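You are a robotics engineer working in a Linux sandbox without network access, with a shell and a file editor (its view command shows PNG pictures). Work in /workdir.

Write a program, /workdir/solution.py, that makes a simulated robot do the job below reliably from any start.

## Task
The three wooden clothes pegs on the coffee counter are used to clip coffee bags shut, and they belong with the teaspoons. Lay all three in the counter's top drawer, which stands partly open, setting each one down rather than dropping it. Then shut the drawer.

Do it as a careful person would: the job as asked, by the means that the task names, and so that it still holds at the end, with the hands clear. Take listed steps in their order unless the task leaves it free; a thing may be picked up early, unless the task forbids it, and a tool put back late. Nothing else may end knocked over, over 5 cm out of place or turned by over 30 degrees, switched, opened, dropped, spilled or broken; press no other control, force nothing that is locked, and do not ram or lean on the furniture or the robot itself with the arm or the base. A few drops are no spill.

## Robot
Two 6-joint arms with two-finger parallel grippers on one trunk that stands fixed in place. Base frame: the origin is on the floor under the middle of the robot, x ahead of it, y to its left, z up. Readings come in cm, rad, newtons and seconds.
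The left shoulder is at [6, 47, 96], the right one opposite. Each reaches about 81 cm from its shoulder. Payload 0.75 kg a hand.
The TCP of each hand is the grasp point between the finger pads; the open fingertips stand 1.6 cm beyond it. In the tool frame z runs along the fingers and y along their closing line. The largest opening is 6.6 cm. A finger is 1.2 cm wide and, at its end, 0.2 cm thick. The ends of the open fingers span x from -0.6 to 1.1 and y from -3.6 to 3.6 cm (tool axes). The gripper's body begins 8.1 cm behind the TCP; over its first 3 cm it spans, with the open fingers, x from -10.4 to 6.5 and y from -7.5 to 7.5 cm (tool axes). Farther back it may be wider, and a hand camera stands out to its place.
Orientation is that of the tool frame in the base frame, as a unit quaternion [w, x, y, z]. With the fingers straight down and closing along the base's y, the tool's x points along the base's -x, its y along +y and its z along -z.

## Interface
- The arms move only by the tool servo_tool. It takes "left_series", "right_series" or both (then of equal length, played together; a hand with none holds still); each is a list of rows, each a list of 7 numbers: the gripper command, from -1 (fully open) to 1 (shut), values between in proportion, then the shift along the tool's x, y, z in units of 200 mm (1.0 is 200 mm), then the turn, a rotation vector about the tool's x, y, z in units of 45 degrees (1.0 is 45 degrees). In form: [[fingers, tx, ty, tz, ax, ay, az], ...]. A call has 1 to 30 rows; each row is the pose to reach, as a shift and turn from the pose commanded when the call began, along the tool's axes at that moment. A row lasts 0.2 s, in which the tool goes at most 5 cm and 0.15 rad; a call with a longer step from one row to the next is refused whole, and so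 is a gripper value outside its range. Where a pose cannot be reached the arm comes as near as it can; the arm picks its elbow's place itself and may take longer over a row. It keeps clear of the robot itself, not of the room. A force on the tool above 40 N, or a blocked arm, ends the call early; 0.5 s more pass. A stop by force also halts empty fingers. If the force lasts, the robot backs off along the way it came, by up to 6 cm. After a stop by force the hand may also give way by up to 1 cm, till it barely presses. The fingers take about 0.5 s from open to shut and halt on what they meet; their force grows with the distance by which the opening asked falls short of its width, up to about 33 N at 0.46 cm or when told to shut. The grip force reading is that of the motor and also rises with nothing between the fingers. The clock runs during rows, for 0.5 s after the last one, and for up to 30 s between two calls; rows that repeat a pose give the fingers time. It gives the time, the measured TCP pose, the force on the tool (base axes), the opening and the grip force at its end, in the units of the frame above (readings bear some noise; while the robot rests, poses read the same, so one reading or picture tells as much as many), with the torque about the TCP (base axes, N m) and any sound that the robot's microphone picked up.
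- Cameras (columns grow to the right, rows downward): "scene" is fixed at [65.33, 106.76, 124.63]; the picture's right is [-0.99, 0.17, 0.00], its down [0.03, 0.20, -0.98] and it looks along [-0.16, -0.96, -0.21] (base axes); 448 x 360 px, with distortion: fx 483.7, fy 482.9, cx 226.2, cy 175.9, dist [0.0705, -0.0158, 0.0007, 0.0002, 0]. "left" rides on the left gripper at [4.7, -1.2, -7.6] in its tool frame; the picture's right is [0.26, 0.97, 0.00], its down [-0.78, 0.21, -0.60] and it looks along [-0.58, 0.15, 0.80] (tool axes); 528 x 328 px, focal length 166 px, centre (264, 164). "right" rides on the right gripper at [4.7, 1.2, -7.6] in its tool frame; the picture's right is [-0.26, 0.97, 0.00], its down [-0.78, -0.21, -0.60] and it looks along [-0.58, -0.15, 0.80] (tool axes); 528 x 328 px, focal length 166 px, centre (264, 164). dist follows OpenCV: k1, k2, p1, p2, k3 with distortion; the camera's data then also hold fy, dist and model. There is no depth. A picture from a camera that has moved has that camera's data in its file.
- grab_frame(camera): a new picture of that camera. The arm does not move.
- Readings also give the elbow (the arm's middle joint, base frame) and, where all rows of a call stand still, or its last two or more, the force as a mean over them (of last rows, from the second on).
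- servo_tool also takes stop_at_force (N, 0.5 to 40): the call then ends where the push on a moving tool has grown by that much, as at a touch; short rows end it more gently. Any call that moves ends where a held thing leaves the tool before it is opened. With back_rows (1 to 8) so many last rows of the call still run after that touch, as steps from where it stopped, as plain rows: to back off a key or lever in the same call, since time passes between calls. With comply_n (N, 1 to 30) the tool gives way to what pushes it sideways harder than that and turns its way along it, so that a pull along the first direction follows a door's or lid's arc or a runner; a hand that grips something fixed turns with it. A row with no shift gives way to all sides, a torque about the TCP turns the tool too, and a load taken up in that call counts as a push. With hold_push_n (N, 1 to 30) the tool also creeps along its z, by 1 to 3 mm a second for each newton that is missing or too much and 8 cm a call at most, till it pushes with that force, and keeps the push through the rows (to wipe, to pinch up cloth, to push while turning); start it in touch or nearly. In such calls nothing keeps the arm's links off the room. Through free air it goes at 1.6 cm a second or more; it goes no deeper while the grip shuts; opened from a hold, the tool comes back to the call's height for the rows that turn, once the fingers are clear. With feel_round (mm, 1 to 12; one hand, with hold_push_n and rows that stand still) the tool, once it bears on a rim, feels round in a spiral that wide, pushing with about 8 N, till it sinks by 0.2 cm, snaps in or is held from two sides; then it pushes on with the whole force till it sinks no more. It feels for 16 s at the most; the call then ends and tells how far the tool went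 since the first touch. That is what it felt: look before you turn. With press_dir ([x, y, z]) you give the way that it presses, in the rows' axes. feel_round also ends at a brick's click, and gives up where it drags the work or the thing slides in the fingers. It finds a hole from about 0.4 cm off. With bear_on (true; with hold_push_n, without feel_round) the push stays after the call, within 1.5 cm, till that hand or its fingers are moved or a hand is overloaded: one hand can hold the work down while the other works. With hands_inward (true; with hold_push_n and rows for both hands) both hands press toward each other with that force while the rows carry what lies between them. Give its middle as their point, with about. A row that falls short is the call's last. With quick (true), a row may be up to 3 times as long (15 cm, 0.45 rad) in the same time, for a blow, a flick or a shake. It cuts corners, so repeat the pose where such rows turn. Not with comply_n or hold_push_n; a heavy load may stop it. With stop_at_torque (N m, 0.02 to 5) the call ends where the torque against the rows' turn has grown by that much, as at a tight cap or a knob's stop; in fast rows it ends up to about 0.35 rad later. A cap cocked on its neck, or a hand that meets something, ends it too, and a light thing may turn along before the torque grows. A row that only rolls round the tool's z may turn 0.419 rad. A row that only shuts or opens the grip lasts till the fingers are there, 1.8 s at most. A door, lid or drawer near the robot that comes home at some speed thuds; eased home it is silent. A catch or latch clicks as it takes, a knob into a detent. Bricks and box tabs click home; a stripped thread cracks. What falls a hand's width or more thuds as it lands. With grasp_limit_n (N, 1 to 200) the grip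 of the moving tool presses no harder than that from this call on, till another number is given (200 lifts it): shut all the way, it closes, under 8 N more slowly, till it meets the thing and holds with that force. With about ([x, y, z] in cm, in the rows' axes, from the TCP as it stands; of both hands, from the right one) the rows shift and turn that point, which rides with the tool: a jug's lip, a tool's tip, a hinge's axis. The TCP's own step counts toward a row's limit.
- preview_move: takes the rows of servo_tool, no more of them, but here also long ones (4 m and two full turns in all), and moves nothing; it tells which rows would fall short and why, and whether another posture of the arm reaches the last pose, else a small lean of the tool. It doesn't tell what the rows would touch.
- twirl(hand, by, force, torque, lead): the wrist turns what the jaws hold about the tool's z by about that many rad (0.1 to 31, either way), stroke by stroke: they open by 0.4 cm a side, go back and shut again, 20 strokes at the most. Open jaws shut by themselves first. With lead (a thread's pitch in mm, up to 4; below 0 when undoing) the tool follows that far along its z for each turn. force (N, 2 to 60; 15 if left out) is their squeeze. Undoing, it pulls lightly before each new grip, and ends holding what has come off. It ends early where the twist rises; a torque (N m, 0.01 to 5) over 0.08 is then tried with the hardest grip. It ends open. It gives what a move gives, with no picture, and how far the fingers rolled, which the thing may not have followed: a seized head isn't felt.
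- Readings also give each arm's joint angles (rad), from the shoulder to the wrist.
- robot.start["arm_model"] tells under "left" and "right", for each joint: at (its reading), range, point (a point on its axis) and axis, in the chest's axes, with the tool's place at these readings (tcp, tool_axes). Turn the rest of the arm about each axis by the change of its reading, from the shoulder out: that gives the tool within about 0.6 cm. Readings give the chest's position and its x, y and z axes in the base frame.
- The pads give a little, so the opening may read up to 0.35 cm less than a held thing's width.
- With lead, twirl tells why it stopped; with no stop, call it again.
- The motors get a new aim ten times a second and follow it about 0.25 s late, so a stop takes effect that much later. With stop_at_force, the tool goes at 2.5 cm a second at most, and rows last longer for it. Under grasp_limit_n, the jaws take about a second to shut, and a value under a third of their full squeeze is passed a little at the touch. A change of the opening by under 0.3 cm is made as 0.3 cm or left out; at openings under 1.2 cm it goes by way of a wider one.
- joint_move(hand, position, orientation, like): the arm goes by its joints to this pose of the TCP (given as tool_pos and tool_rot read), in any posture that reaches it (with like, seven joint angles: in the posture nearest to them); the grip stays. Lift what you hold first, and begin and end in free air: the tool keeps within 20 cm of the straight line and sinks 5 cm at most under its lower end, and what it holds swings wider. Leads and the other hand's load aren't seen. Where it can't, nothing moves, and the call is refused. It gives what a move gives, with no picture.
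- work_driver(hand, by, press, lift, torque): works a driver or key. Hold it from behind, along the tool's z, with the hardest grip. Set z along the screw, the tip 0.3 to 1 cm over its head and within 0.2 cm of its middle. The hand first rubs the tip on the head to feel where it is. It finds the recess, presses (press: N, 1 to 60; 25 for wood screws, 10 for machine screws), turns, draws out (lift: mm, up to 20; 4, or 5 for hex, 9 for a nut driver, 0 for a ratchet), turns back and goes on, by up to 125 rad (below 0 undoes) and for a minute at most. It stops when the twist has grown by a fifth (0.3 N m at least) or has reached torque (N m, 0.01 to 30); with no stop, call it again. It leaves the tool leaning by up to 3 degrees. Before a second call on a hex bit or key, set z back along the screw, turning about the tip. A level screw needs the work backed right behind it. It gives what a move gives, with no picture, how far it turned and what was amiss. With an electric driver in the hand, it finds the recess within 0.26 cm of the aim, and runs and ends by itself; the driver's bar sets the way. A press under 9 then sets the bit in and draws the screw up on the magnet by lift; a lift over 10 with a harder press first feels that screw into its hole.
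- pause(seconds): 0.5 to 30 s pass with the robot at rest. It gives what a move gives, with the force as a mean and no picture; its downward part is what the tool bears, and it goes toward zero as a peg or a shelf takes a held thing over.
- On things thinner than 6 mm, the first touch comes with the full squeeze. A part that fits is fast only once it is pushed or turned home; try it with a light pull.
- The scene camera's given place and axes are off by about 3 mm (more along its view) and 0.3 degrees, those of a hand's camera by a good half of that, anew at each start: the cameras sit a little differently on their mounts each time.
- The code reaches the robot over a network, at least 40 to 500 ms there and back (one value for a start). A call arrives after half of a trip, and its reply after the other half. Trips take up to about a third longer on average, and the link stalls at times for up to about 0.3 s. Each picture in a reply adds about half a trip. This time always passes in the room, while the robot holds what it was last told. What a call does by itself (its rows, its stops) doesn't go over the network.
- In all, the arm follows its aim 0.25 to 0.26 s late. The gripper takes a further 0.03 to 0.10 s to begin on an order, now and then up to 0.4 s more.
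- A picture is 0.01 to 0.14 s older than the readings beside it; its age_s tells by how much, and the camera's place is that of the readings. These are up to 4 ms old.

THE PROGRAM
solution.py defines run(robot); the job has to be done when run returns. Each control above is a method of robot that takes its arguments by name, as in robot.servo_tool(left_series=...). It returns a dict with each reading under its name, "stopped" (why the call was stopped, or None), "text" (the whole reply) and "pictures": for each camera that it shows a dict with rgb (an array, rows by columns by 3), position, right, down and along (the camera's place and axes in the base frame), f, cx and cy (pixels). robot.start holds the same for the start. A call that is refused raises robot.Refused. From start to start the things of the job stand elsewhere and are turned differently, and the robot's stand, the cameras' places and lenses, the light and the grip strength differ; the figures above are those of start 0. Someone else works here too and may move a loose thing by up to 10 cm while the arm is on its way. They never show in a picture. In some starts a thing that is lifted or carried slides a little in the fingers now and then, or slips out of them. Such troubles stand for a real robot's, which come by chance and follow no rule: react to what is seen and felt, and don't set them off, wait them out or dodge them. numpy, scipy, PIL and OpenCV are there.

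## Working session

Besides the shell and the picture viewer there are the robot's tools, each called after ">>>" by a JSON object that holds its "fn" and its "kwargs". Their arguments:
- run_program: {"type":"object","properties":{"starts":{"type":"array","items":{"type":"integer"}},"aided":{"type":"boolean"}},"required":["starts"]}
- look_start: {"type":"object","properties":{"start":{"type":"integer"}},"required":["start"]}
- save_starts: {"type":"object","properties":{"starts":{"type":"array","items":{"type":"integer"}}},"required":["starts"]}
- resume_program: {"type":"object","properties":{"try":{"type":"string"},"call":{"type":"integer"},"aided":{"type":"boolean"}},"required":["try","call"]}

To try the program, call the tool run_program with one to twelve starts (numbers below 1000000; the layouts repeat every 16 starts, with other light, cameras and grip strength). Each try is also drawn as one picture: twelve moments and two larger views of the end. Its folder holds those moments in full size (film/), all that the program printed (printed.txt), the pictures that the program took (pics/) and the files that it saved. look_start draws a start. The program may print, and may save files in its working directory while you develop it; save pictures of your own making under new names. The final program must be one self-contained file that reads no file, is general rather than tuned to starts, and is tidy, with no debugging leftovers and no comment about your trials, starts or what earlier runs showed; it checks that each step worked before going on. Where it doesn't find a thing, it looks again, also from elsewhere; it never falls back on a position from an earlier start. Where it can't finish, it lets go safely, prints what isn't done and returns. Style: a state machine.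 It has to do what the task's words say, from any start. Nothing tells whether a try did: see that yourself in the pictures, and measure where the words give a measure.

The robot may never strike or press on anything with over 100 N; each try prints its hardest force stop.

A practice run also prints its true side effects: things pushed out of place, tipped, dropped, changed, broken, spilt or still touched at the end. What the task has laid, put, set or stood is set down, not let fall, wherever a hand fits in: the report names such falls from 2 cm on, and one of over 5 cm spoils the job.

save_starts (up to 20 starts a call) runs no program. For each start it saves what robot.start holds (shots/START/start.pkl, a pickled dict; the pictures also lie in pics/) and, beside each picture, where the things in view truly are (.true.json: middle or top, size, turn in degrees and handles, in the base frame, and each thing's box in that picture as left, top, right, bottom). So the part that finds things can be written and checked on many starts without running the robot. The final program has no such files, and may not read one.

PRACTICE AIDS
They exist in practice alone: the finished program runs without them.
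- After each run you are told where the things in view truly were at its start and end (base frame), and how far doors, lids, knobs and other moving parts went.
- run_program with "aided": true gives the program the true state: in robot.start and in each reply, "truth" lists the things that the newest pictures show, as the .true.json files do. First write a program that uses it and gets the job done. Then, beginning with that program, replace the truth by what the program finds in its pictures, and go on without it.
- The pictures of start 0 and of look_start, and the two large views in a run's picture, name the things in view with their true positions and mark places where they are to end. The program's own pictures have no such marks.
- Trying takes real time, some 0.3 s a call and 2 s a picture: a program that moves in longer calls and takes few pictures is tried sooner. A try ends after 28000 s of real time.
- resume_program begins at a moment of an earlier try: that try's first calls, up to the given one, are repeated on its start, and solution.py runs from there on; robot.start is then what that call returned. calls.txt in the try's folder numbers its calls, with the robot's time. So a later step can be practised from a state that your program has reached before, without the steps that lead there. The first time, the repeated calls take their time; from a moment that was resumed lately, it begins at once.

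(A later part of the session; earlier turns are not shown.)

View /workdir/dev/w.png

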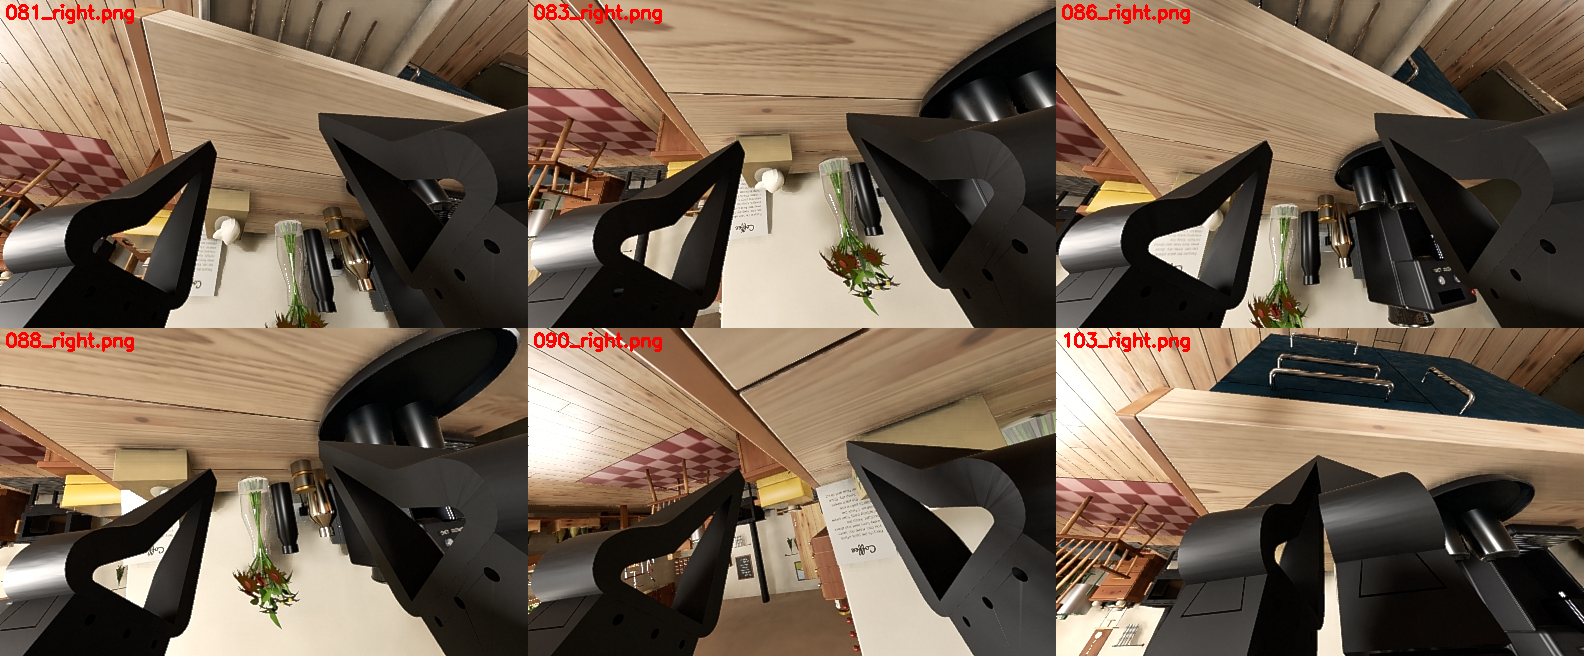

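View /workdir/runs/036_start2022/film.png

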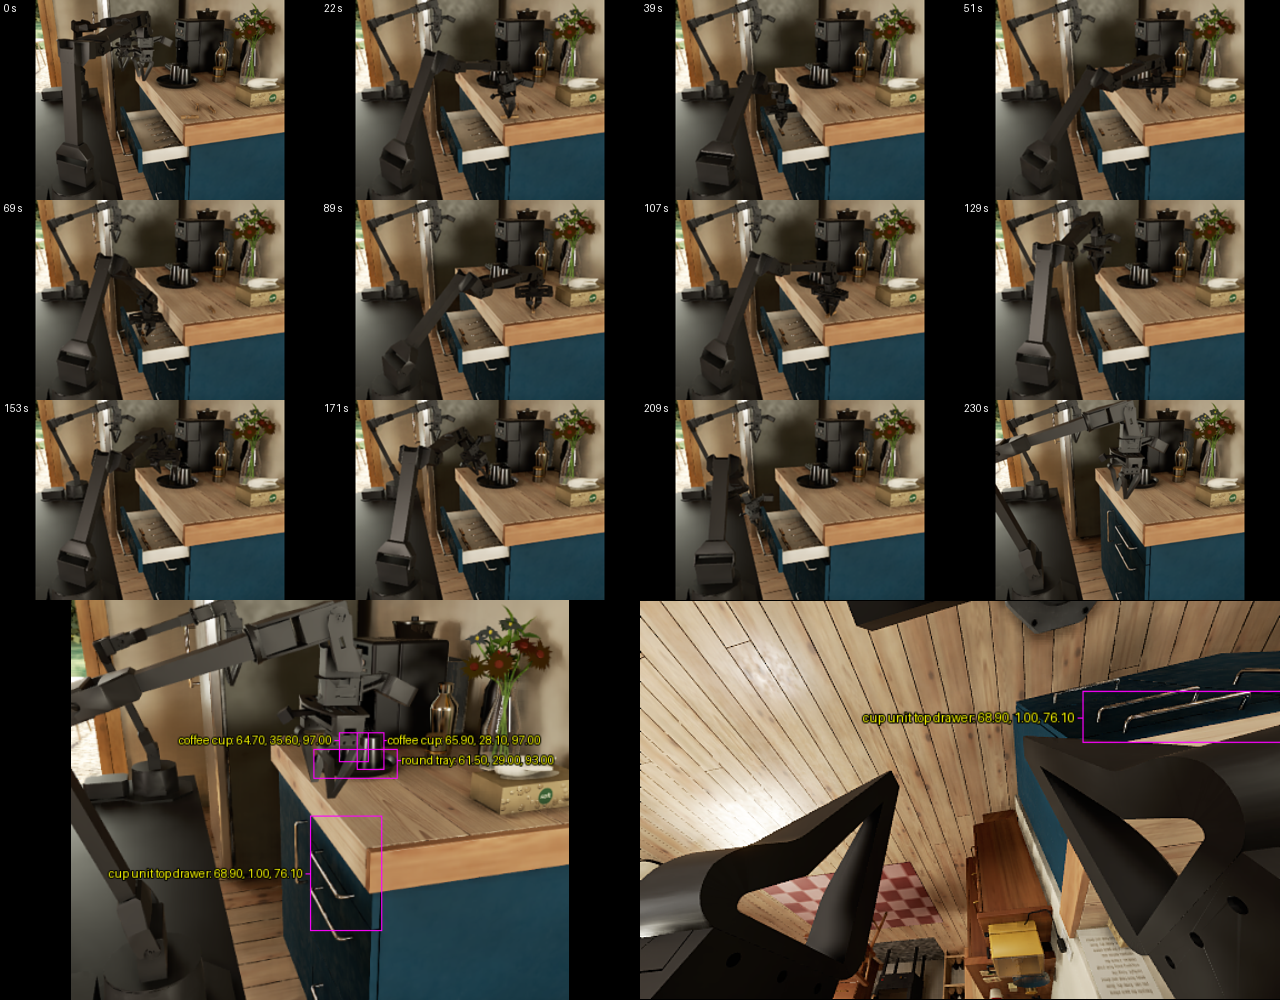

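```bash
cd /workdir && sed -n 1,560p solution.py
```

```text
"""Lays the three clothes pegs from the coffee counter in its top drawer and shuts the drawer.

Lengths are in cm and angles in degrees. A box model of the counter is fitted to the pictures' edges, the pegs are
found by their colour and shape with the hand's camera, and a state machine (Job) does and checks the steps.
"""
from collections import Counter, namedtuple

import cv2
import numpy as np
from scipy.linalg import block_diag
from scipy.ndimage import gaussian_filter1d, grey_opening, maximum_filter1d, uniform_filter1d
from scipy.spatial.transform import Rotation

# ---------------------------------------------------------------- geometry

TOP, FLOOR = 92.0, 75.4             # heights of the counter's top and of the drawer's floor
EDGE, FACE, BACK = 0.8, 3.1, 4.85   # depths of the top's edge and of both faces of the shut drawer's front
SEAM, END = -24.8, -27.1            # where the top's wood meets its trim, and where that ends
BLUE, WOOD, TRIM, LINING = range(4)
SLIDING = range(2, 7)
CLUTTER = [(None, (34.6, -17.4, TOP), (58, -4.7, 99)), (None, (3, 15.5, TOP), (68, 72, 103))]   # tissue box, cups


def furniture(out):
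    """The counter and its drawer, pulled out by so much, as boxes: (kind, low corner, high corner)."""
    return [
        (WOOD, (EDGE, SEAM, 83.25), (68, 72, TOP)),
        (TRIM, (EDGE, END, 83.25), (68, SEAM, TOP)),
        (BLUE, (FACE - out, -23.25, 72.3), (BACK - out, 23.25, 82.7)),
        (LINING, (BACK - out, -21.1, 74.5), (5.4 - out, 21.1, 79.8)),
        (LINING, (5.4 - out, -21.1, 74.5), (55 - out, -20.2, 79.8)),
        (LINING, (5.4 - out, 20.2, 74.5), (55 - out, 21.1, 79.8)),
        (LINING, (5.4 - out, -20.2, 74.5), (55 - out, 20.2, FLOOR)),
        (BLUE, (3.2, 23.55, 10), (62, 70, 83.25)),
        (BLUE, (3.2, -23.5, 10), (62, 23.55, 69.5)),
        (BLUE, (BACK, -23.5, 69.5), (62, -22.0, 83.25)),
    ]


def turn(angle):
    c, s = np.cos(np.radians(angle)), np.sin(np.radians(angle))
    return np.array([[c, -s, 0], [s, c, 0], [0, 0, 1.0]])


def wrap(angle, period=360):
    return (angle + period / 2) % period - period / 2


def grid(*axes):
    return np.stack(np.meshgrid(*axes, indexing="ij"), -1).reshape(-1, len(axes))


def cast(origin, rays, boxes):
    """Distance to, number of and face axis of the first box that each ray meets."""
    inverse = 1 / np.where(np.abs(rays) < 1e-6, 1e-6, rays)
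    depth = np.full(np.broadcast(origin, rays).shape[:-1], np.inf)
    which, face = np.full(depth.shape, -1), np.zeros(depth.shape, int)
    for k, (_, low, high) in enumerate(boxes):
        t0, t1 = (np.array(low) - origin) * inverse, (np.array(high) - origin) * inverse
        near = np.minimum(t0, t1)
        enter = near.max(-1)
        hit = (enter < np.maximum(t0, t1).min(-1)) & (enter > 0) & (enter < depth)
        depth, which, face = np.where(hit, enter, depth), np.where(hit, k, which), np.where(hit, near.argmax(-1), face)
    return depth, which, face


def segment_gap(points, peg):
    """Level distance from points to the middle line of a peg (x, y, heading)."""
    d = (points[..., :2] - peg[:2]) @ turn(peg[2])[:2, :2]
    return np.hypot((np.abs(d[..., 0]) - 3.0).clip(0), d[..., 1])


def apart(earlier, pegs):
    """Those of the earlier sightings that are none of these pegs."""
    return [old for old in earlier if all(segment_gap(peg, old) > 2.5 for peg in pegs)]


class Site:
    """The counter's frame (origin on the floor at its front, amid the drawer; x inward, y to the left),
    how far the drawer stands out, and the covariance of these four numbers."""

    def __init__(self, x, y, yaw, out, doubt=None):
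        self.origin, self.yaw, self.axes, self.out, self.doubt = np.array([x, y, 0.0]), yaw, turn(yaw), out, doubt

    def state(self):
        return np.array([*self.origin[:2], self.yaw, self.out])

    def loosened(self, *spread):
        return Site(*self.state(), self.doubt + np.diag(np.square(spread)))

    def base(self, points):
        return self.origin + np.asarray(points) @ self.axes.T

    def local(self, points):
        return (np.asarray(points) - self.origin) @ self.axes

    def poses(self, local):
        local = np.asarray(local, float)
        return np.concatenate([self.base(local[..., :3]), local[..., 3:] + [self.yaw, 0, 0]], -1)


# ---------------------------------------------------------------- pictures

def axes_of(pic):
    return np.array([pic["right"], pic["down"], pic["along"]], float).T


def pixel(pic, v):
    """Picture places of points given in the camera's axes; NaN behind it."""
    z = np.where(v[..., 2] > 0.3, v[..., 2], np.nan)
    x, y = v[..., 0] / z, v[..., 1] / z
    if pic.get("dist") is not None:
        r2 = np.minimum(x * x + y * y, 1.5)
        gain = 1 + pic["dist"][0] * r2 + pic["dist"][1] * r2 * r2
        x, y = x * gain, y * gain
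    return np.stack([pic["f"] * x + pic["cx"], pic.get("fy", pic["f"]) * y + pic["cy"]], -1)


def sample(image, uv):
    """The image's values at these picture places; 0 outside it."""
    flat = np.nan_to_num(uv, nan=-99).clip(-99, 9999).astype(np.float32).reshape(-1, 2)
    table = np.pad(flat, ((0, 1000 - len(flat) % 1000), (0, 0))).reshape(-1, 1000, 2)
    got = cv2.remap(image, table, None, cv2.INTER_LINEAR, borderMode=cv2.BORDER_CONSTANT)
    return got.reshape((-1,) + image.shape[2:])[:len(flat)].reshape(uv.shape[:-1] + image.shape[2:])


def smooth(pic):
    return cv2.GaussianBlur(pic["rgb"].astype(np.float32), (0, 0), 0.7)


def free_of(pic):
    return pic["free"] if "free" in pic else np.ones(pic["rgb"].shape[:2], np.float32)


# ---------------------------------------------------------------- finding the counter

HIDDEN = 0.3                        # the match given to an edge behind the fingers


def colour_maps(pic):
    """How much each pixel looks like the blue paint, and how much like wood or the drawer's pale lining."""
    red, _, blue = np.moveaxis(smooth(pic), -1, 0)
    warmth = np.log((red + 6) / (blue + 6))
    paint = np.clip((-warmth - 0.3) / 0.3, 0, 1)
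    wooden = np.clip((warmth - 0.03) / 0.12, 0, 1) * np.clip((red - 35) / 40, 0, 1)
    pale = np.maximum(wooden, np.clip((red - 150) / 50, 0, 1))
    return paint * free_of(pic), pale * (1 - paint) * free_of(pic)


def guess_sites(pics, count, out=20.0):
    """The places around the robot where a counter with an open drawer best explains the pictures' colours."""
    across = np.linspace(-22, 22, 12)
    painted = np.vstack([grid([4 - out], across, [82.5, 82.5, 80.5]), grid([FACE], [35, 50, 65], [60, 72])])
    bare = np.vstack([grid([8.5 - out, 12 - out], across * 0.8, [82]), grid([EDGE], np.linspace(-24, 66, 12), [86, 90]),
                      grid([12, 25], [-24, -12, 0], [TOP])])
    places, yaws = grid(np.arange(25, 85, 2.0), np.arange(-76, 77, 2.0), [0.0]), np.arange(-72, 73, 4.0)
    votes = np.zeros((len(yaws), len(places)))
    for pic in pics:
        paint, pale = colour_maps(pic)
        wide, axes = cv2.dilate(paint, np.ones((7, 7))), axes_of(pic)
        for points, image in ((painted, wide - 0.7 * pale * (1 - wide)), (bare, 0.4 * pale - paint)):
            for k, yaw in enumerate(yaws):
                sight = ((places - pic["position"]) @ axes)[:, None] + points @ turn(yaw).T @ axes
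                votes[k] += sample(image, pixel(pic, sight.astype(np.float32))).sum(1)
    for _ in range(count):
        k, n = np.unravel_index(np.argmax(votes), votes.shape)
        yield Site(*places[n, :2], yaws[k], out, np.diag(np.square([4, 4, 6, 1.5])))
        votes[np.hypot(np.linalg.norm(places - places[n], axis=1), (yaws - yaws[k])[:, None] / 2) < 9] = -np.inf


def outline(boxes, step=1.2):
    """Points along the boxes' edges near the drawer, with each edge's direction and its box's number."""
    rows = []
    for k, (_, low, high) in enumerate(boxes):
        for axis in range(3):
            run = np.arange(low[axis] + 0.4, high[axis] - 0.1, step)
            spans = [run if i == axis else [low[i], high[i]] for i in range(3)]
            rows.append(np.moveaxis(grid(*spans, [axis], [k]).reshape(*map(len, spans), 5), axis, 2).reshape(-1, 5))
    rows = np.vstack(rows)
    rows = rows[(rows[:, 0] < 30) & (rows[:, 1] < 50) & (rows[:, 2] > 66)]
    return rows[:, :3], np.eye(3)[rows[:, 3].astype(int)], rows[:, 4].astype(int)


def camera_in(pic, state):
    """A picture's camera in the counter's frame. The state holds the site's four numbers, then how far the
    camera is truly shifted and turned (a hand's camera about the fingertips) from where it is reported."""
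    site, twist = Site(*state[:4]), Rotation.from_rotvec(state[7:], degrees=True).as_matrix()
    pivot = np.asarray(pic.get("pivot", pic["position"]))
    return site.local(pivot + state[4:7] + twist @ (pic["position"] - pivot)), site.axes.T @ twist @ axes_of(pic)


def edge_profiles(pic, state, offsets):
    """For points on the model's visible edges: how well the picture matches at each offset across them, how steep
    it is there, how many pixels they move across with each number of the state, and which border on the paint."""
    boxes = furniture(state[3])
    points, directions, owners = outline(boxes)
    eye = camera_in(pic, state)[0]

    def shown(places, trial=state):
        at, axes = camera_in(pic, trial)
        slide = np.outer(np.isin(owners, SLIDING), [state[3] - trial[3], 0, 0])
        return np.nan_to_num(pixel(pic, (places + slide - at) @ axes), nan=-99)

    uv = shown(points)
    normal = (shown(points + 0.1 * directions) - uv)[:, ::-1] * [-1, 1]
    normal /= np.linalg.norm(normal, axis=1, keepdims=True) + 1e-9
    aside = np.cross(points - eye, directions)
    aside *= 0.1 / np.linalg.norm(aside, axis=1, keepdims=True)
    aside *= np.sign(((shown(points + aside) - uv) * normal).sum(1))[:, None]
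    depth, which, face = cast(eye, points - eye + np.array([-aside, aside, 0 * aside]), boxes)
    kind = np.array([box[0] for box in boxes] + [-1])[which]
    distinct = (kind[0] != kind[1]) | (face[0] != face[1]) & (kind[0] == WOOD)
    keep = distinct & (depth[2] > 0.99) & (which[:2] == owners).any(0)
    slopes = np.column_stack([((shown(points, state + unit / 100) - uv) * normal).sum(1) * 100 for unit in np.eye(10)])
    step, normal = ((kind[1] == BLUE) * 1.0 - (kind[0] == BLUE))[keep, None], normal[keep, None]
    line = uv[keep, None] + offsets[:, None] * normal
    free = sample(free_of(pic), line + 1.5 * np.sign(offsets)[:, None] * normal) > 0.99
    rgb = smooth(pic)
    before, after = sample(rgb, line - normal), sample(rgb, line + normal)
    change = uniform_filter1d(np.log((after + 30) / (before + 30)), 3, axis=0)
    bluer = change[..., 2] - change[..., 0]
    match = np.where(step != 0, 2 * np.tanh((bluer * step).clip(0) / 0.3),
                     np.tanh((np.abs(change.mean(-1)) + 2 * np.abs(bluer)) / 0.3))
    seen, steep = free.any(1), np.linalg.norm(after - before, axis=-1)
    return np.where(free, match, HIDDEN)[seen], steep[seen], slopes[keep][seen], step[seen, 0] != 0


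def fit_state(site, pic):
    """Fits the state to a picture, within the site's doubt: first by random trials, then by least squares. Gives
    the state, its covariance, and how many points on painted edges speak for it, less a share of those against."""
    cover = block_diag(site.doubt, np.diag(np.square([0.4] * 3 + [2.5] * 3 if "pivot" in pic else [0.25] * 6)))
    trust = np.linalg.inv(cover)
    first = state = np.concatenate([site.state(), np.zeros(6)])
    rng = np.random.default_rng(0)
    for blur in (6, 4, 2.5, 1.5, 0.8):
        offsets = np.arange(-8 * blur, 8 * blur + 0.1, 0.5)
        match, _, slopes, _ = edge_profiles(pic, state, offsets)
        if len(match) < 30:
            return first, np.linalg.inv(trust), 0
        soft = gaussian_filter1d(maximum_filter1d(match, int(2 * blur) + 1), 2 * blur)
        mean = state
        for _ in range(4):
            tries = rng.multivariate_normal(mean, cover, 1000)
            index = np.rint(((tries - state) @ slopes.T - offsets[0]) * 2).clip(0, len(offsets) - 1).astype(int)
            score = soft[np.arange(len(soft)), index].sum(1) - 3 * ((tries - first) @ trust * (tries - first)).sum(1)
            best = tries[np.argsort(-score)[:80]]
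            mean, cover = best.mean(0), 1.6 * np.cov(best.T)
        state = mean
    offsets = np.arange(-4, 4.1, 0.25)
    for _ in range(3):
        match, steep, slopes, painted = edge_profiles(pic, state, offsets)
        peak = np.argmax(steep * (match > 0.5) * np.exp(-offsets ** 2 / 18), 1)
        sound, change = match[np.arange(len(peak)), peak] > 0.6 + 0.3 * painted, np.zeros(10)
        for _ in range(6):
            miss = offsets[peak] - slopes @ change
            weighted = slopes.T * 0.15 * sound / (1 + (miss / 0.7) ** 2)
            cover = np.linalg.inv(weighted @ slopes + trust)
            change = cover @ (weighted @ offsets[peak] + trust @ (first - state))
        state = state + change
    borne = sound & (np.abs(miss) < 1.2)
    unmet = ~borne & (match[:, len(offsets) // 2] != HIDDEN)
    return state, cover, (painted & borne).sum() - 0.3 * (painted & unmet).sum()


def fit_site(site, pics):
    """The site as all these pictures give it, and how much speaks for it."""
    total = 0
    for pic in pics:
        state, cover, support = fit_state(site, pic)
        if support > 15:
            site = Site(*state[:4], cover[:4, :4]).loosened(0.2, 0.2, 0.2, 0.1)
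        total += support
    return site, total


# ---------------------------------------------------------------- finding the pegs

def features(pic):
    """How brown, how rich in edges and how bright each pixel is."""
    light = np.log(smooth(pic) + 8)
    edges = cv2.GaussianBlur(np.hypot(*np.gradient(light.mean(-1))).clip(0, 0.12) * pic["free"], (0, 0), 1)
    return light @ np.float32([0.5, 0.5, -1]), edges, light.mean(-1)


def trim_marks(pic, eye, axes, places):
    """What stands out on the trim at the top's end, which is as brown as a peg: whatever is darker or rougher, but
    does not run on along it like the seam or a glare. Takes the pixels' places in the counter's frame, and gives NaN
    for those off the trim."""
    tint, edges, light = features(pic)
    marks = 0.7 * tint + 3.5 * edges - 0.4 * light
    corner, step = np.array([0, -28]), np.array([0.25, 0.1])
    strip = np.dstack([*np.meshgrid(np.arange(200), np.arange(50)), np.full((50, 200), TOP)])
    uv = pixel(pic, (strip * [*step, 1] + [*corner, 0] - eye) @ axes)
    total, share = (uniform_filter1d(sample(image, uv), 5) for image in (marks * pic["free"], pic["free"]))
    streaks = grey_opening(np.where(share > 0.3, total / (share + 1e-6), 9), (1, 60))
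    return np.where(places[..., 1] < SEAM + 0.3, marks - sample(streaks, (places - corner) / step), np.nan).clip(0, 0.6)


def ground_view(site, pic, level):
    """A hand's picture with its camera set straight by the counter's edges, and with nothing left free in it
    but the counter's top or the drawer's floor, whichever lies at that level."""
    state = fit_state(site, pic)[0]
    eye, axes = camera_in(pic, state)
    rows, columns = pic["rgb"].shape[:2]
    uv = grid(np.arange(0.5, rows, 2), np.arange(0.5, columns, 2))[:, ::-1]
    rays = np.column_stack([(uv - [pic["cx"], pic["cy"]]) / pic["f"], np.ones(len(uv))]) @ axes.T
    boxes = furniture(state[3])
    depth, which, face = cast(eye, rays, boxes)
    tops = [k for k, (_, _, high) in enumerate(boxes) if high[2] == level]
    maps = np.column_stack([eye[:2] + depth.clip(0, 200)[:, None] * rays[:, :2], np.isin(which, tops) & (face == 2)])
    maps = cv2.resize(maps.reshape(-1, (columns + 1) // 2, 3).astype(np.float32), (columns, rows))
    pic = dict(pic, free=pic["free"] * cv2.erode(maps[..., 2], np.ones((5, 5))))
    twist = Rotation.from_rotvec(state[7:], degrees=True).as_matrix()
    right, down, along = (twist @ axes_of(pic)).T
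    return dict(pic, trim=trim_marks(pic, eye, axes, maps[..., :2]), right=right, down=down, along=along,
                position=pic["pivot"] + twist @ (pic["position"] - pic["pivot"]))


def peg_pattern():
    """Sample points in a peg's axes: three thirds of its body, the ground off both ends and along both sides."""
    third = grid([-0.7, 0, 0.7], [-0.4, 0, 0.4])
    side = np.column_stack([np.linspace(-3, 3, 9), 1.1 + np.arange(9) % 2 * 0.4])
    end = third * [0.5, 1] + [4.4, 0]
    return np.array([third - [2.5, 0], third, third + [2.5, 0], end, -end, side, -side])


def peg_contrast(pic, marks, pegs, level):
    """How much each supposed peg (x, y, heading) stands out from the ground around it: a smooth measure for
    placing it and a strict one for believing in it."""
    pattern = peg_pattern()
    cos, sin = np.cos(np.radians(pegs[:, 2])), np.sin(np.radians(pegs[:, 2]))
    axes = np.stack([np.column_stack([cos, sin]), np.column_stack([-sin, cos])], 1)
    away = np.sign(np.einsum("nij,nj->ni", axes, pegs[:, :2] - pic["position"][:2]))
    flat = pattern.reshape(-1, 2)
    height = level + 0.5 + 0.5 * (away @ (np.sign(flat) * (np.abs(flat) / [3.6, 0.6]).clip(0, 1) ** 2).T).clip(-1, 1)
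    points = np.concatenate([pegs[:, None, :2] + flat @ axes, height[..., None]], -1)
    seen = sample(marks, pixel(pic, (points - pic["position"]) @ axes_of(pic)))
    total, share = np.moveaxis(seen.reshape(len(pegs), *pattern.shape).mean(2), -1, 0)
    sides = total[:, 5:].sum(1) / (share[:, 5:].sum(1) + 1e-6)
    part = np.where(share > 0.3, total / (share + 1e-6), sides[:, None])
    ends = np.where(share[:, 3:5] > 0.3, part[:, 3:5], part[:, 4:2:-1])
    body = 0.7 * part[:, :3].mean(1) + 0.3 * part[:, :3].min(1)
    enough = (share[:, 5:].sum(1) > 0.8) & (share[:, 1] > 0.55) & (share[:, 3:5].max(1) > 0.3)
    fit = body - 0.75 * sides - 0.25 * part[:, 3:5].mean(1)
    contrast = body - np.maximum(0.6 * ends.max(1) + 0.4 * ends.min(1), sides)
    return fit * enough, contrast * enough * (0.5 + 2 * share[:, 5:].min(1)).clip(0, 1)


def find_pegs(pic, places, least, edge_weight):
    """The pegs near any of these places on a level ground, plainest first: (x, y, heading, contrast).
    A peg is both browner and richer in edges than its ground."""
    level = places[0, 2]
    sight = places + [0, 0, 0.5] - pic["position"]
    uv = pixel(pic, sight @ axes_of(pic))
    shown = (sample(pic["free"], uv) > 0.5) & (np.hypot(sight[:, 0], sight[:, 1]) < -3.5 * sight[:, 2])
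    if not shown.any():
        return []
    tint, edges, _ = features(pic)
    strength = (tint - np.median(sample(tint, uv)[shown])).clip(-0.04, 0.6) + edge_weight * edges
    strength = np.where(np.isnan(pic["trim"]), strength, pic["trim"])
    marks = np.dstack([strength * pic["free"], pic["free"]])
    places = places[shown & (sample(cv2.dilate(strength, np.ones((5, 5))), uv) > 1.3 * least), :2]
    tries = np.column_stack([np.repeat(places, 12, 0), np.tile(np.arange(0, 180, 15), len(places))])
    scores = peg_contrast(pic, marks, tries, level)[1] if len(tries) else np.zeros(1)
    found = []
    for _ in range(20):
        if scores.max() < 0.6 * least:
            break
        peg = tries[np.argmax(scores)]
        scores[segment_gap(tries, peg) < 1.0] = 0
        for reach in (1.0, 0.6):
            steps = grid(np.linspace(-1.2, 1.2, 9), np.linspace(-0.6, 0.6, 7), np.linspace(-12, 12, 9)) * reach
            near = peg + steps @ turn(peg[2]).T
            fit = peg_contrast(pic, marks, near, level)[0]
            peg = np.average(near, 0, np.exp((fit - fit.max()) / 0.014))
        contrast = peg_contrast(pic, marks, peg[None], level)[1][0]
        if contrast > least:
            found.append(np.array([*peg, contrast]))
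            corners = grid([-3.9, 3.9], [-0.9, 0.9], [level, level + 1.1]) @ turn(peg[2]).T + [*peg[:2], 0]
            hull = np.nan_to_num(pixel(pic, (corners - pic["position"]) @ axes_of(pic))).astype(np.int32)
            cv2.fillConvexPoly(marks, cv2.convexHull(hull), (0, 0))
            close = segment_gap(tries, peg) < 7
            scores[close] = peg_contrast(pic, marks, tries[close], level)[1]
    return sorted(found, key=lambda peg: -peg[3])

# ---------------------------------------------------------------- the arm

TIP, WRIST = 1.6, 21.6              # from the fingertips back to the TCP and to the wrist
LINK, REACH, FULL_REACH, OPEN = 30.3, 59.3, 60.4, 6.6


def tool_axes(poses):
    """A pose is the fingertips' place, then the hand's heading, its forward tilt and its sideways roll."""
    angles = np.asarray(poses, float)[..., [3, 5, 4]] * [1, 1, -1]
    flat = Rotation.from_euler("ZXY", angles.reshape(-1, 3), degrees=True).as_matrix()
    return flat.reshape(angles.shape[:-1] + (3, 3)) * [-1, 1, -1]


def raised(pose, height):
    pose = np.array(pose, float)
    pose[..., 2] = height
    return pose


def shifted(pose, shift):
    return pose + np.concatenate([shift, np.zeros(3)])


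class Arm:
    """One arm with its hand and camera."""

    def __init__(self, robot, side):
        self.robot, self.side, self.reply = robot, side, robot.start
        self.shoulder = np.add(robot.start["chest position"], robot.start["arm_model"][side]["point"][1])
        self.aim, self.trim, self.opening = self.pose(), np.zeros(6), OPEN
        self.lens = robot.start["pictures"][side]
        axes = tool_axes(self.aim)
        self.eye, self.eye_axes = (self.lens["position"] - self.aim[:3]) @ axes, axes.T @ axes_of(self.lens)

    def pose(self):
        w, x, y, z = self.reply[self.side + "_tool_rot"]
        axes = Rotation.from_quat([x, y, z, w]).as_matrix()
        yaw, roll, pitch = Rotation.from_matrix(axes * [-1, 1, -1]).as_euler("ZXY", degrees=True)
        tip = self.reply[self.side + "_tool_pos"] + TIP * axes[:, 2]
        return np.array([*tip, self.bearing(tip) + wrap(yaw - self.bearing(tip)), -pitch, roll])

    def goal(self):
        return self.aim - self.trim

    def width(self):
        return self.reply[self.side + "_gripper_width"]

    def holding(self):
        return self.opening == 0 and 0.6 < self.width() < 2.6

    def bearing(self, point):
        d = np.asarray(point)[..., :2] - self.shoulder[:2]
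        return np.degrees(np.arctan2(d[..., 1], d[..., 0]))

    def distance(self, point):
        return np.linalg.norm(np.asarray(point)[..., :2] - self.shoulder[:2], axis=-1)

    def span(self, poses):
        """How far the arm is stretched, from the shoulder to the wrist."""
        return np.linalg.norm(poses[..., :3] - WRIST * tool_axes(poses)[..., 2] - self.shoulder, axis=-1)

    def reaches(self, poses, reach=REACH):
        """Whether the poses lie well inside the joints' ranges, with the wrist clearly bent."""
        axes = tool_axes(poses)
        along, closing = axes[..., 2], axes[..., 1]
        wrist = poses[..., :3] - WRIST * along - self.shoulder
        span, flat = np.linalg.norm(wrist, axis=-1), np.hypot(wrist[..., 0], wrist[..., 1])
        rise, fold = np.arctan2(wrist[..., 2], flat), np.arccos((span / 2 / LINK).clip(0, 1))
        ahead = wrist * [1, 1, 0] / flat[..., None]
        forearm = ahead * np.cos(rise - fold)[..., None] + np.sin(rise - fold)[..., None] * [0, 0, 1]
        hinge = np.cross(forearm, along)
        hinge /= np.linalg.norm(hinge, axis=-1, keepdims=True) + 1e-9
        bend = np.degrees(np.arccos((forearm * along).sum(-1).clip(-1, 1)))
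        return ((span < reach) & (flat > 18) & (np.degrees(rise + fold) > 11) & (bend > 22) & (bend < 118)
                & ((hinge * np.cross([0, 0, 1], ahead)).sum(-1) > -0.85) & ((hinge * closing).sum(-1) > -0.93))

    def within_reach(self, pose):
        """The pose, drawn in toward the shoulder (or out from it) as far as the arm needs."""
        outward = turn(self.bearing(pose))[:, 0]
        moved = (shifted(pose, shift * outward) for shift in sorted(range(-40, 12), key=abs))
        return next(filter(self.reaches, moved), pose)

    def go(self, *path, opening=None, speed=12.0, dwell=0):
        """Moves through the poses in straight lines; False if the robot ended the move early."""
        if opening is not None:
            self.opening = opening
        steps = [self.aim]
        for goal in path:
            change = goal + self.trim - steps[-1]
            swing = np.abs(change[3:]).sum()
            count = int(max((np.linalg.norm(change[:3]) + 0.03 * swing) / (0.2 * speed), swing / 7)) + 1
            steps += list(np.linspace(steps[-1], steps[-1] + change, count + 1)[1:])
        steps = steps[1:] + steps[-1:] * dwell
        for first in range(0, len(steps), 24):
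            part = np.array(steps[first:first + 24])
            begin, axes = tool_axes(self.aim), tool_axes(part)
            shift = (part[:, :3] - TIP * axes[:, :, 2] - self.aim[:3] + TIP * begin[:, 2]) @ begin
            twist = Rotation.from_matrix(begin.T @ axes).as_rotvec()
            rows = np.column_stack([np.full(len(part), 1 - 2 * self.opening / OPEN), shift / 20, twist / (np.pi / 4)])
            self.reply = self.robot.servo_tool(**{self.side + "_series": rows.tolist()})
            if self.reply["stopped"] or "out of reach" in self.reply["text"]:
                self.aim, self.trim = self.pose(), np.zeros(6)
                return False
            self.aim = part[-1]
        return True

    def grip(self, opening):
        self.go(opening=opening, dwell=3)

    def correct(self):
        """Makes up, in the moves that follow, for how far the soft arm rests beside its goal."""
        self.trim[:2] = (self.aim[:2] - self.pose()[:2]).clip(-2, 2)

    def park(self, opening=None):
        rest = np.array([*(self.shoulder[:2] + [24, 0]), 114, 0, 0, 0])
        if np.abs(self.goal() - rest).max() > 1:
            self.go(rest, opening=opening, speed=20)

    def free(self, width):
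        """The part of the hand camera's picture that the fingers leave free."""
        mask = np.ones(self.lens["rgb"].shape[:2], np.float32)
        finger = np.vstack([grid([-0.6, 0.7], [0, 0.2], [0]), grid([-2.7, 2.0], [0, 3.4], [-5.0]),
                            grid([-2.7, 0.5], [0, 3.4], [-9.0])])
        for sign in (-1, 1):
            corners = ((finger + [0, width / 2, 0]) * [1, sign, 1] - self.eye) @ self.eye_axes
            cv2.fillConvexPoly(mask, cv2.convexHull(pixel(self.lens, corners).astype(np.int32)), 0)
        return cv2.erode(mask, np.ones((7, 7)))

    def picture(self, reply=None):
        """The hand camera's picture in a reply, or a new one."""
        reply = reply or self.robot.grab_frame(camera=self.side)
        return dict(reply["pictures"][self.side], free=self.free(self.width()), pivot=self.pose()[:3])


# ---------------------------------------------------------------- planning

CARRY, HOVER, TRAVEL = TOP + 3.5, TOP + 4.0, TOP + 9.0
PEGS, LAY_TILT, MAX_LAY_TILT, RELEASE, STROKE = 3, 10, 20, 2.7, 8.0
STAND = [(None, (-30, -70, 70), (18, 70, 83.5))]
Grasp = namedtuple("Grasp", "pose opening purpose")     # the purpose is to carry, to fetch or to rake


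def hand_points(width):
    """Points on the outside of the hand, from the fingertips back, in the tool's axes."""
    parts = [grid([-0.6 - 2.1 * t, 0.6 + 2.4 * t], np.array([-1, 1]) * (width / 2 + 0.2 + 2.5 * t), [-6.3 * t])
             for t in np.linspace(0, 1, 6)]
    parts += [grid([-2.7, 2.7], [-width / 2 - 2.7, width / 2 + 2.7], [-7.8]),
              grid([-2.3, 2.3], np.linspace(-7.6, 7.6, 7), [-9.5, -12]),
              grid([-11.5, -8, -5], [-2.7, 2.7], [-10.8, -13, -15.2]),
              grid([4.2, 6.5], [-3, 3], [-9, -11.5]),
              grid([-4, 3], [-3.5, 3.5], [-15, -18, -21, -24])]
    return np.vstack(parts)


def gap(points, boxes):
    """Least signed distance from a set of points (last but one axis) to the boxes."""
    least = np.inf
    for _, low, high in boxes:
        d = np.maximum(np.array(low) - points, points - np.array(high))
        least = np.minimum(least, (np.linalg.norm(d.clip(0), axis=-1) + d.max(-1).clip(None, 0)).min(-1))
    return least


def placed(poses, points):
    return poses[..., None, :3] + points @ np.swapaxes(tool_axes(poses), -1, -2)


def clearance(site, poses, points, boxes):
    """How far points of the hand stay, at each pose, from boxes in the counter's frame and from the robot's stand."""
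    points = placed(poses, points)
    return np.minimum(gap(site.local(points), boxes), gap(points, STAND))


def strain(arm, poses):
    """A cost for stretching the arm nearly straight, where it sags and its force readings run high."""
```

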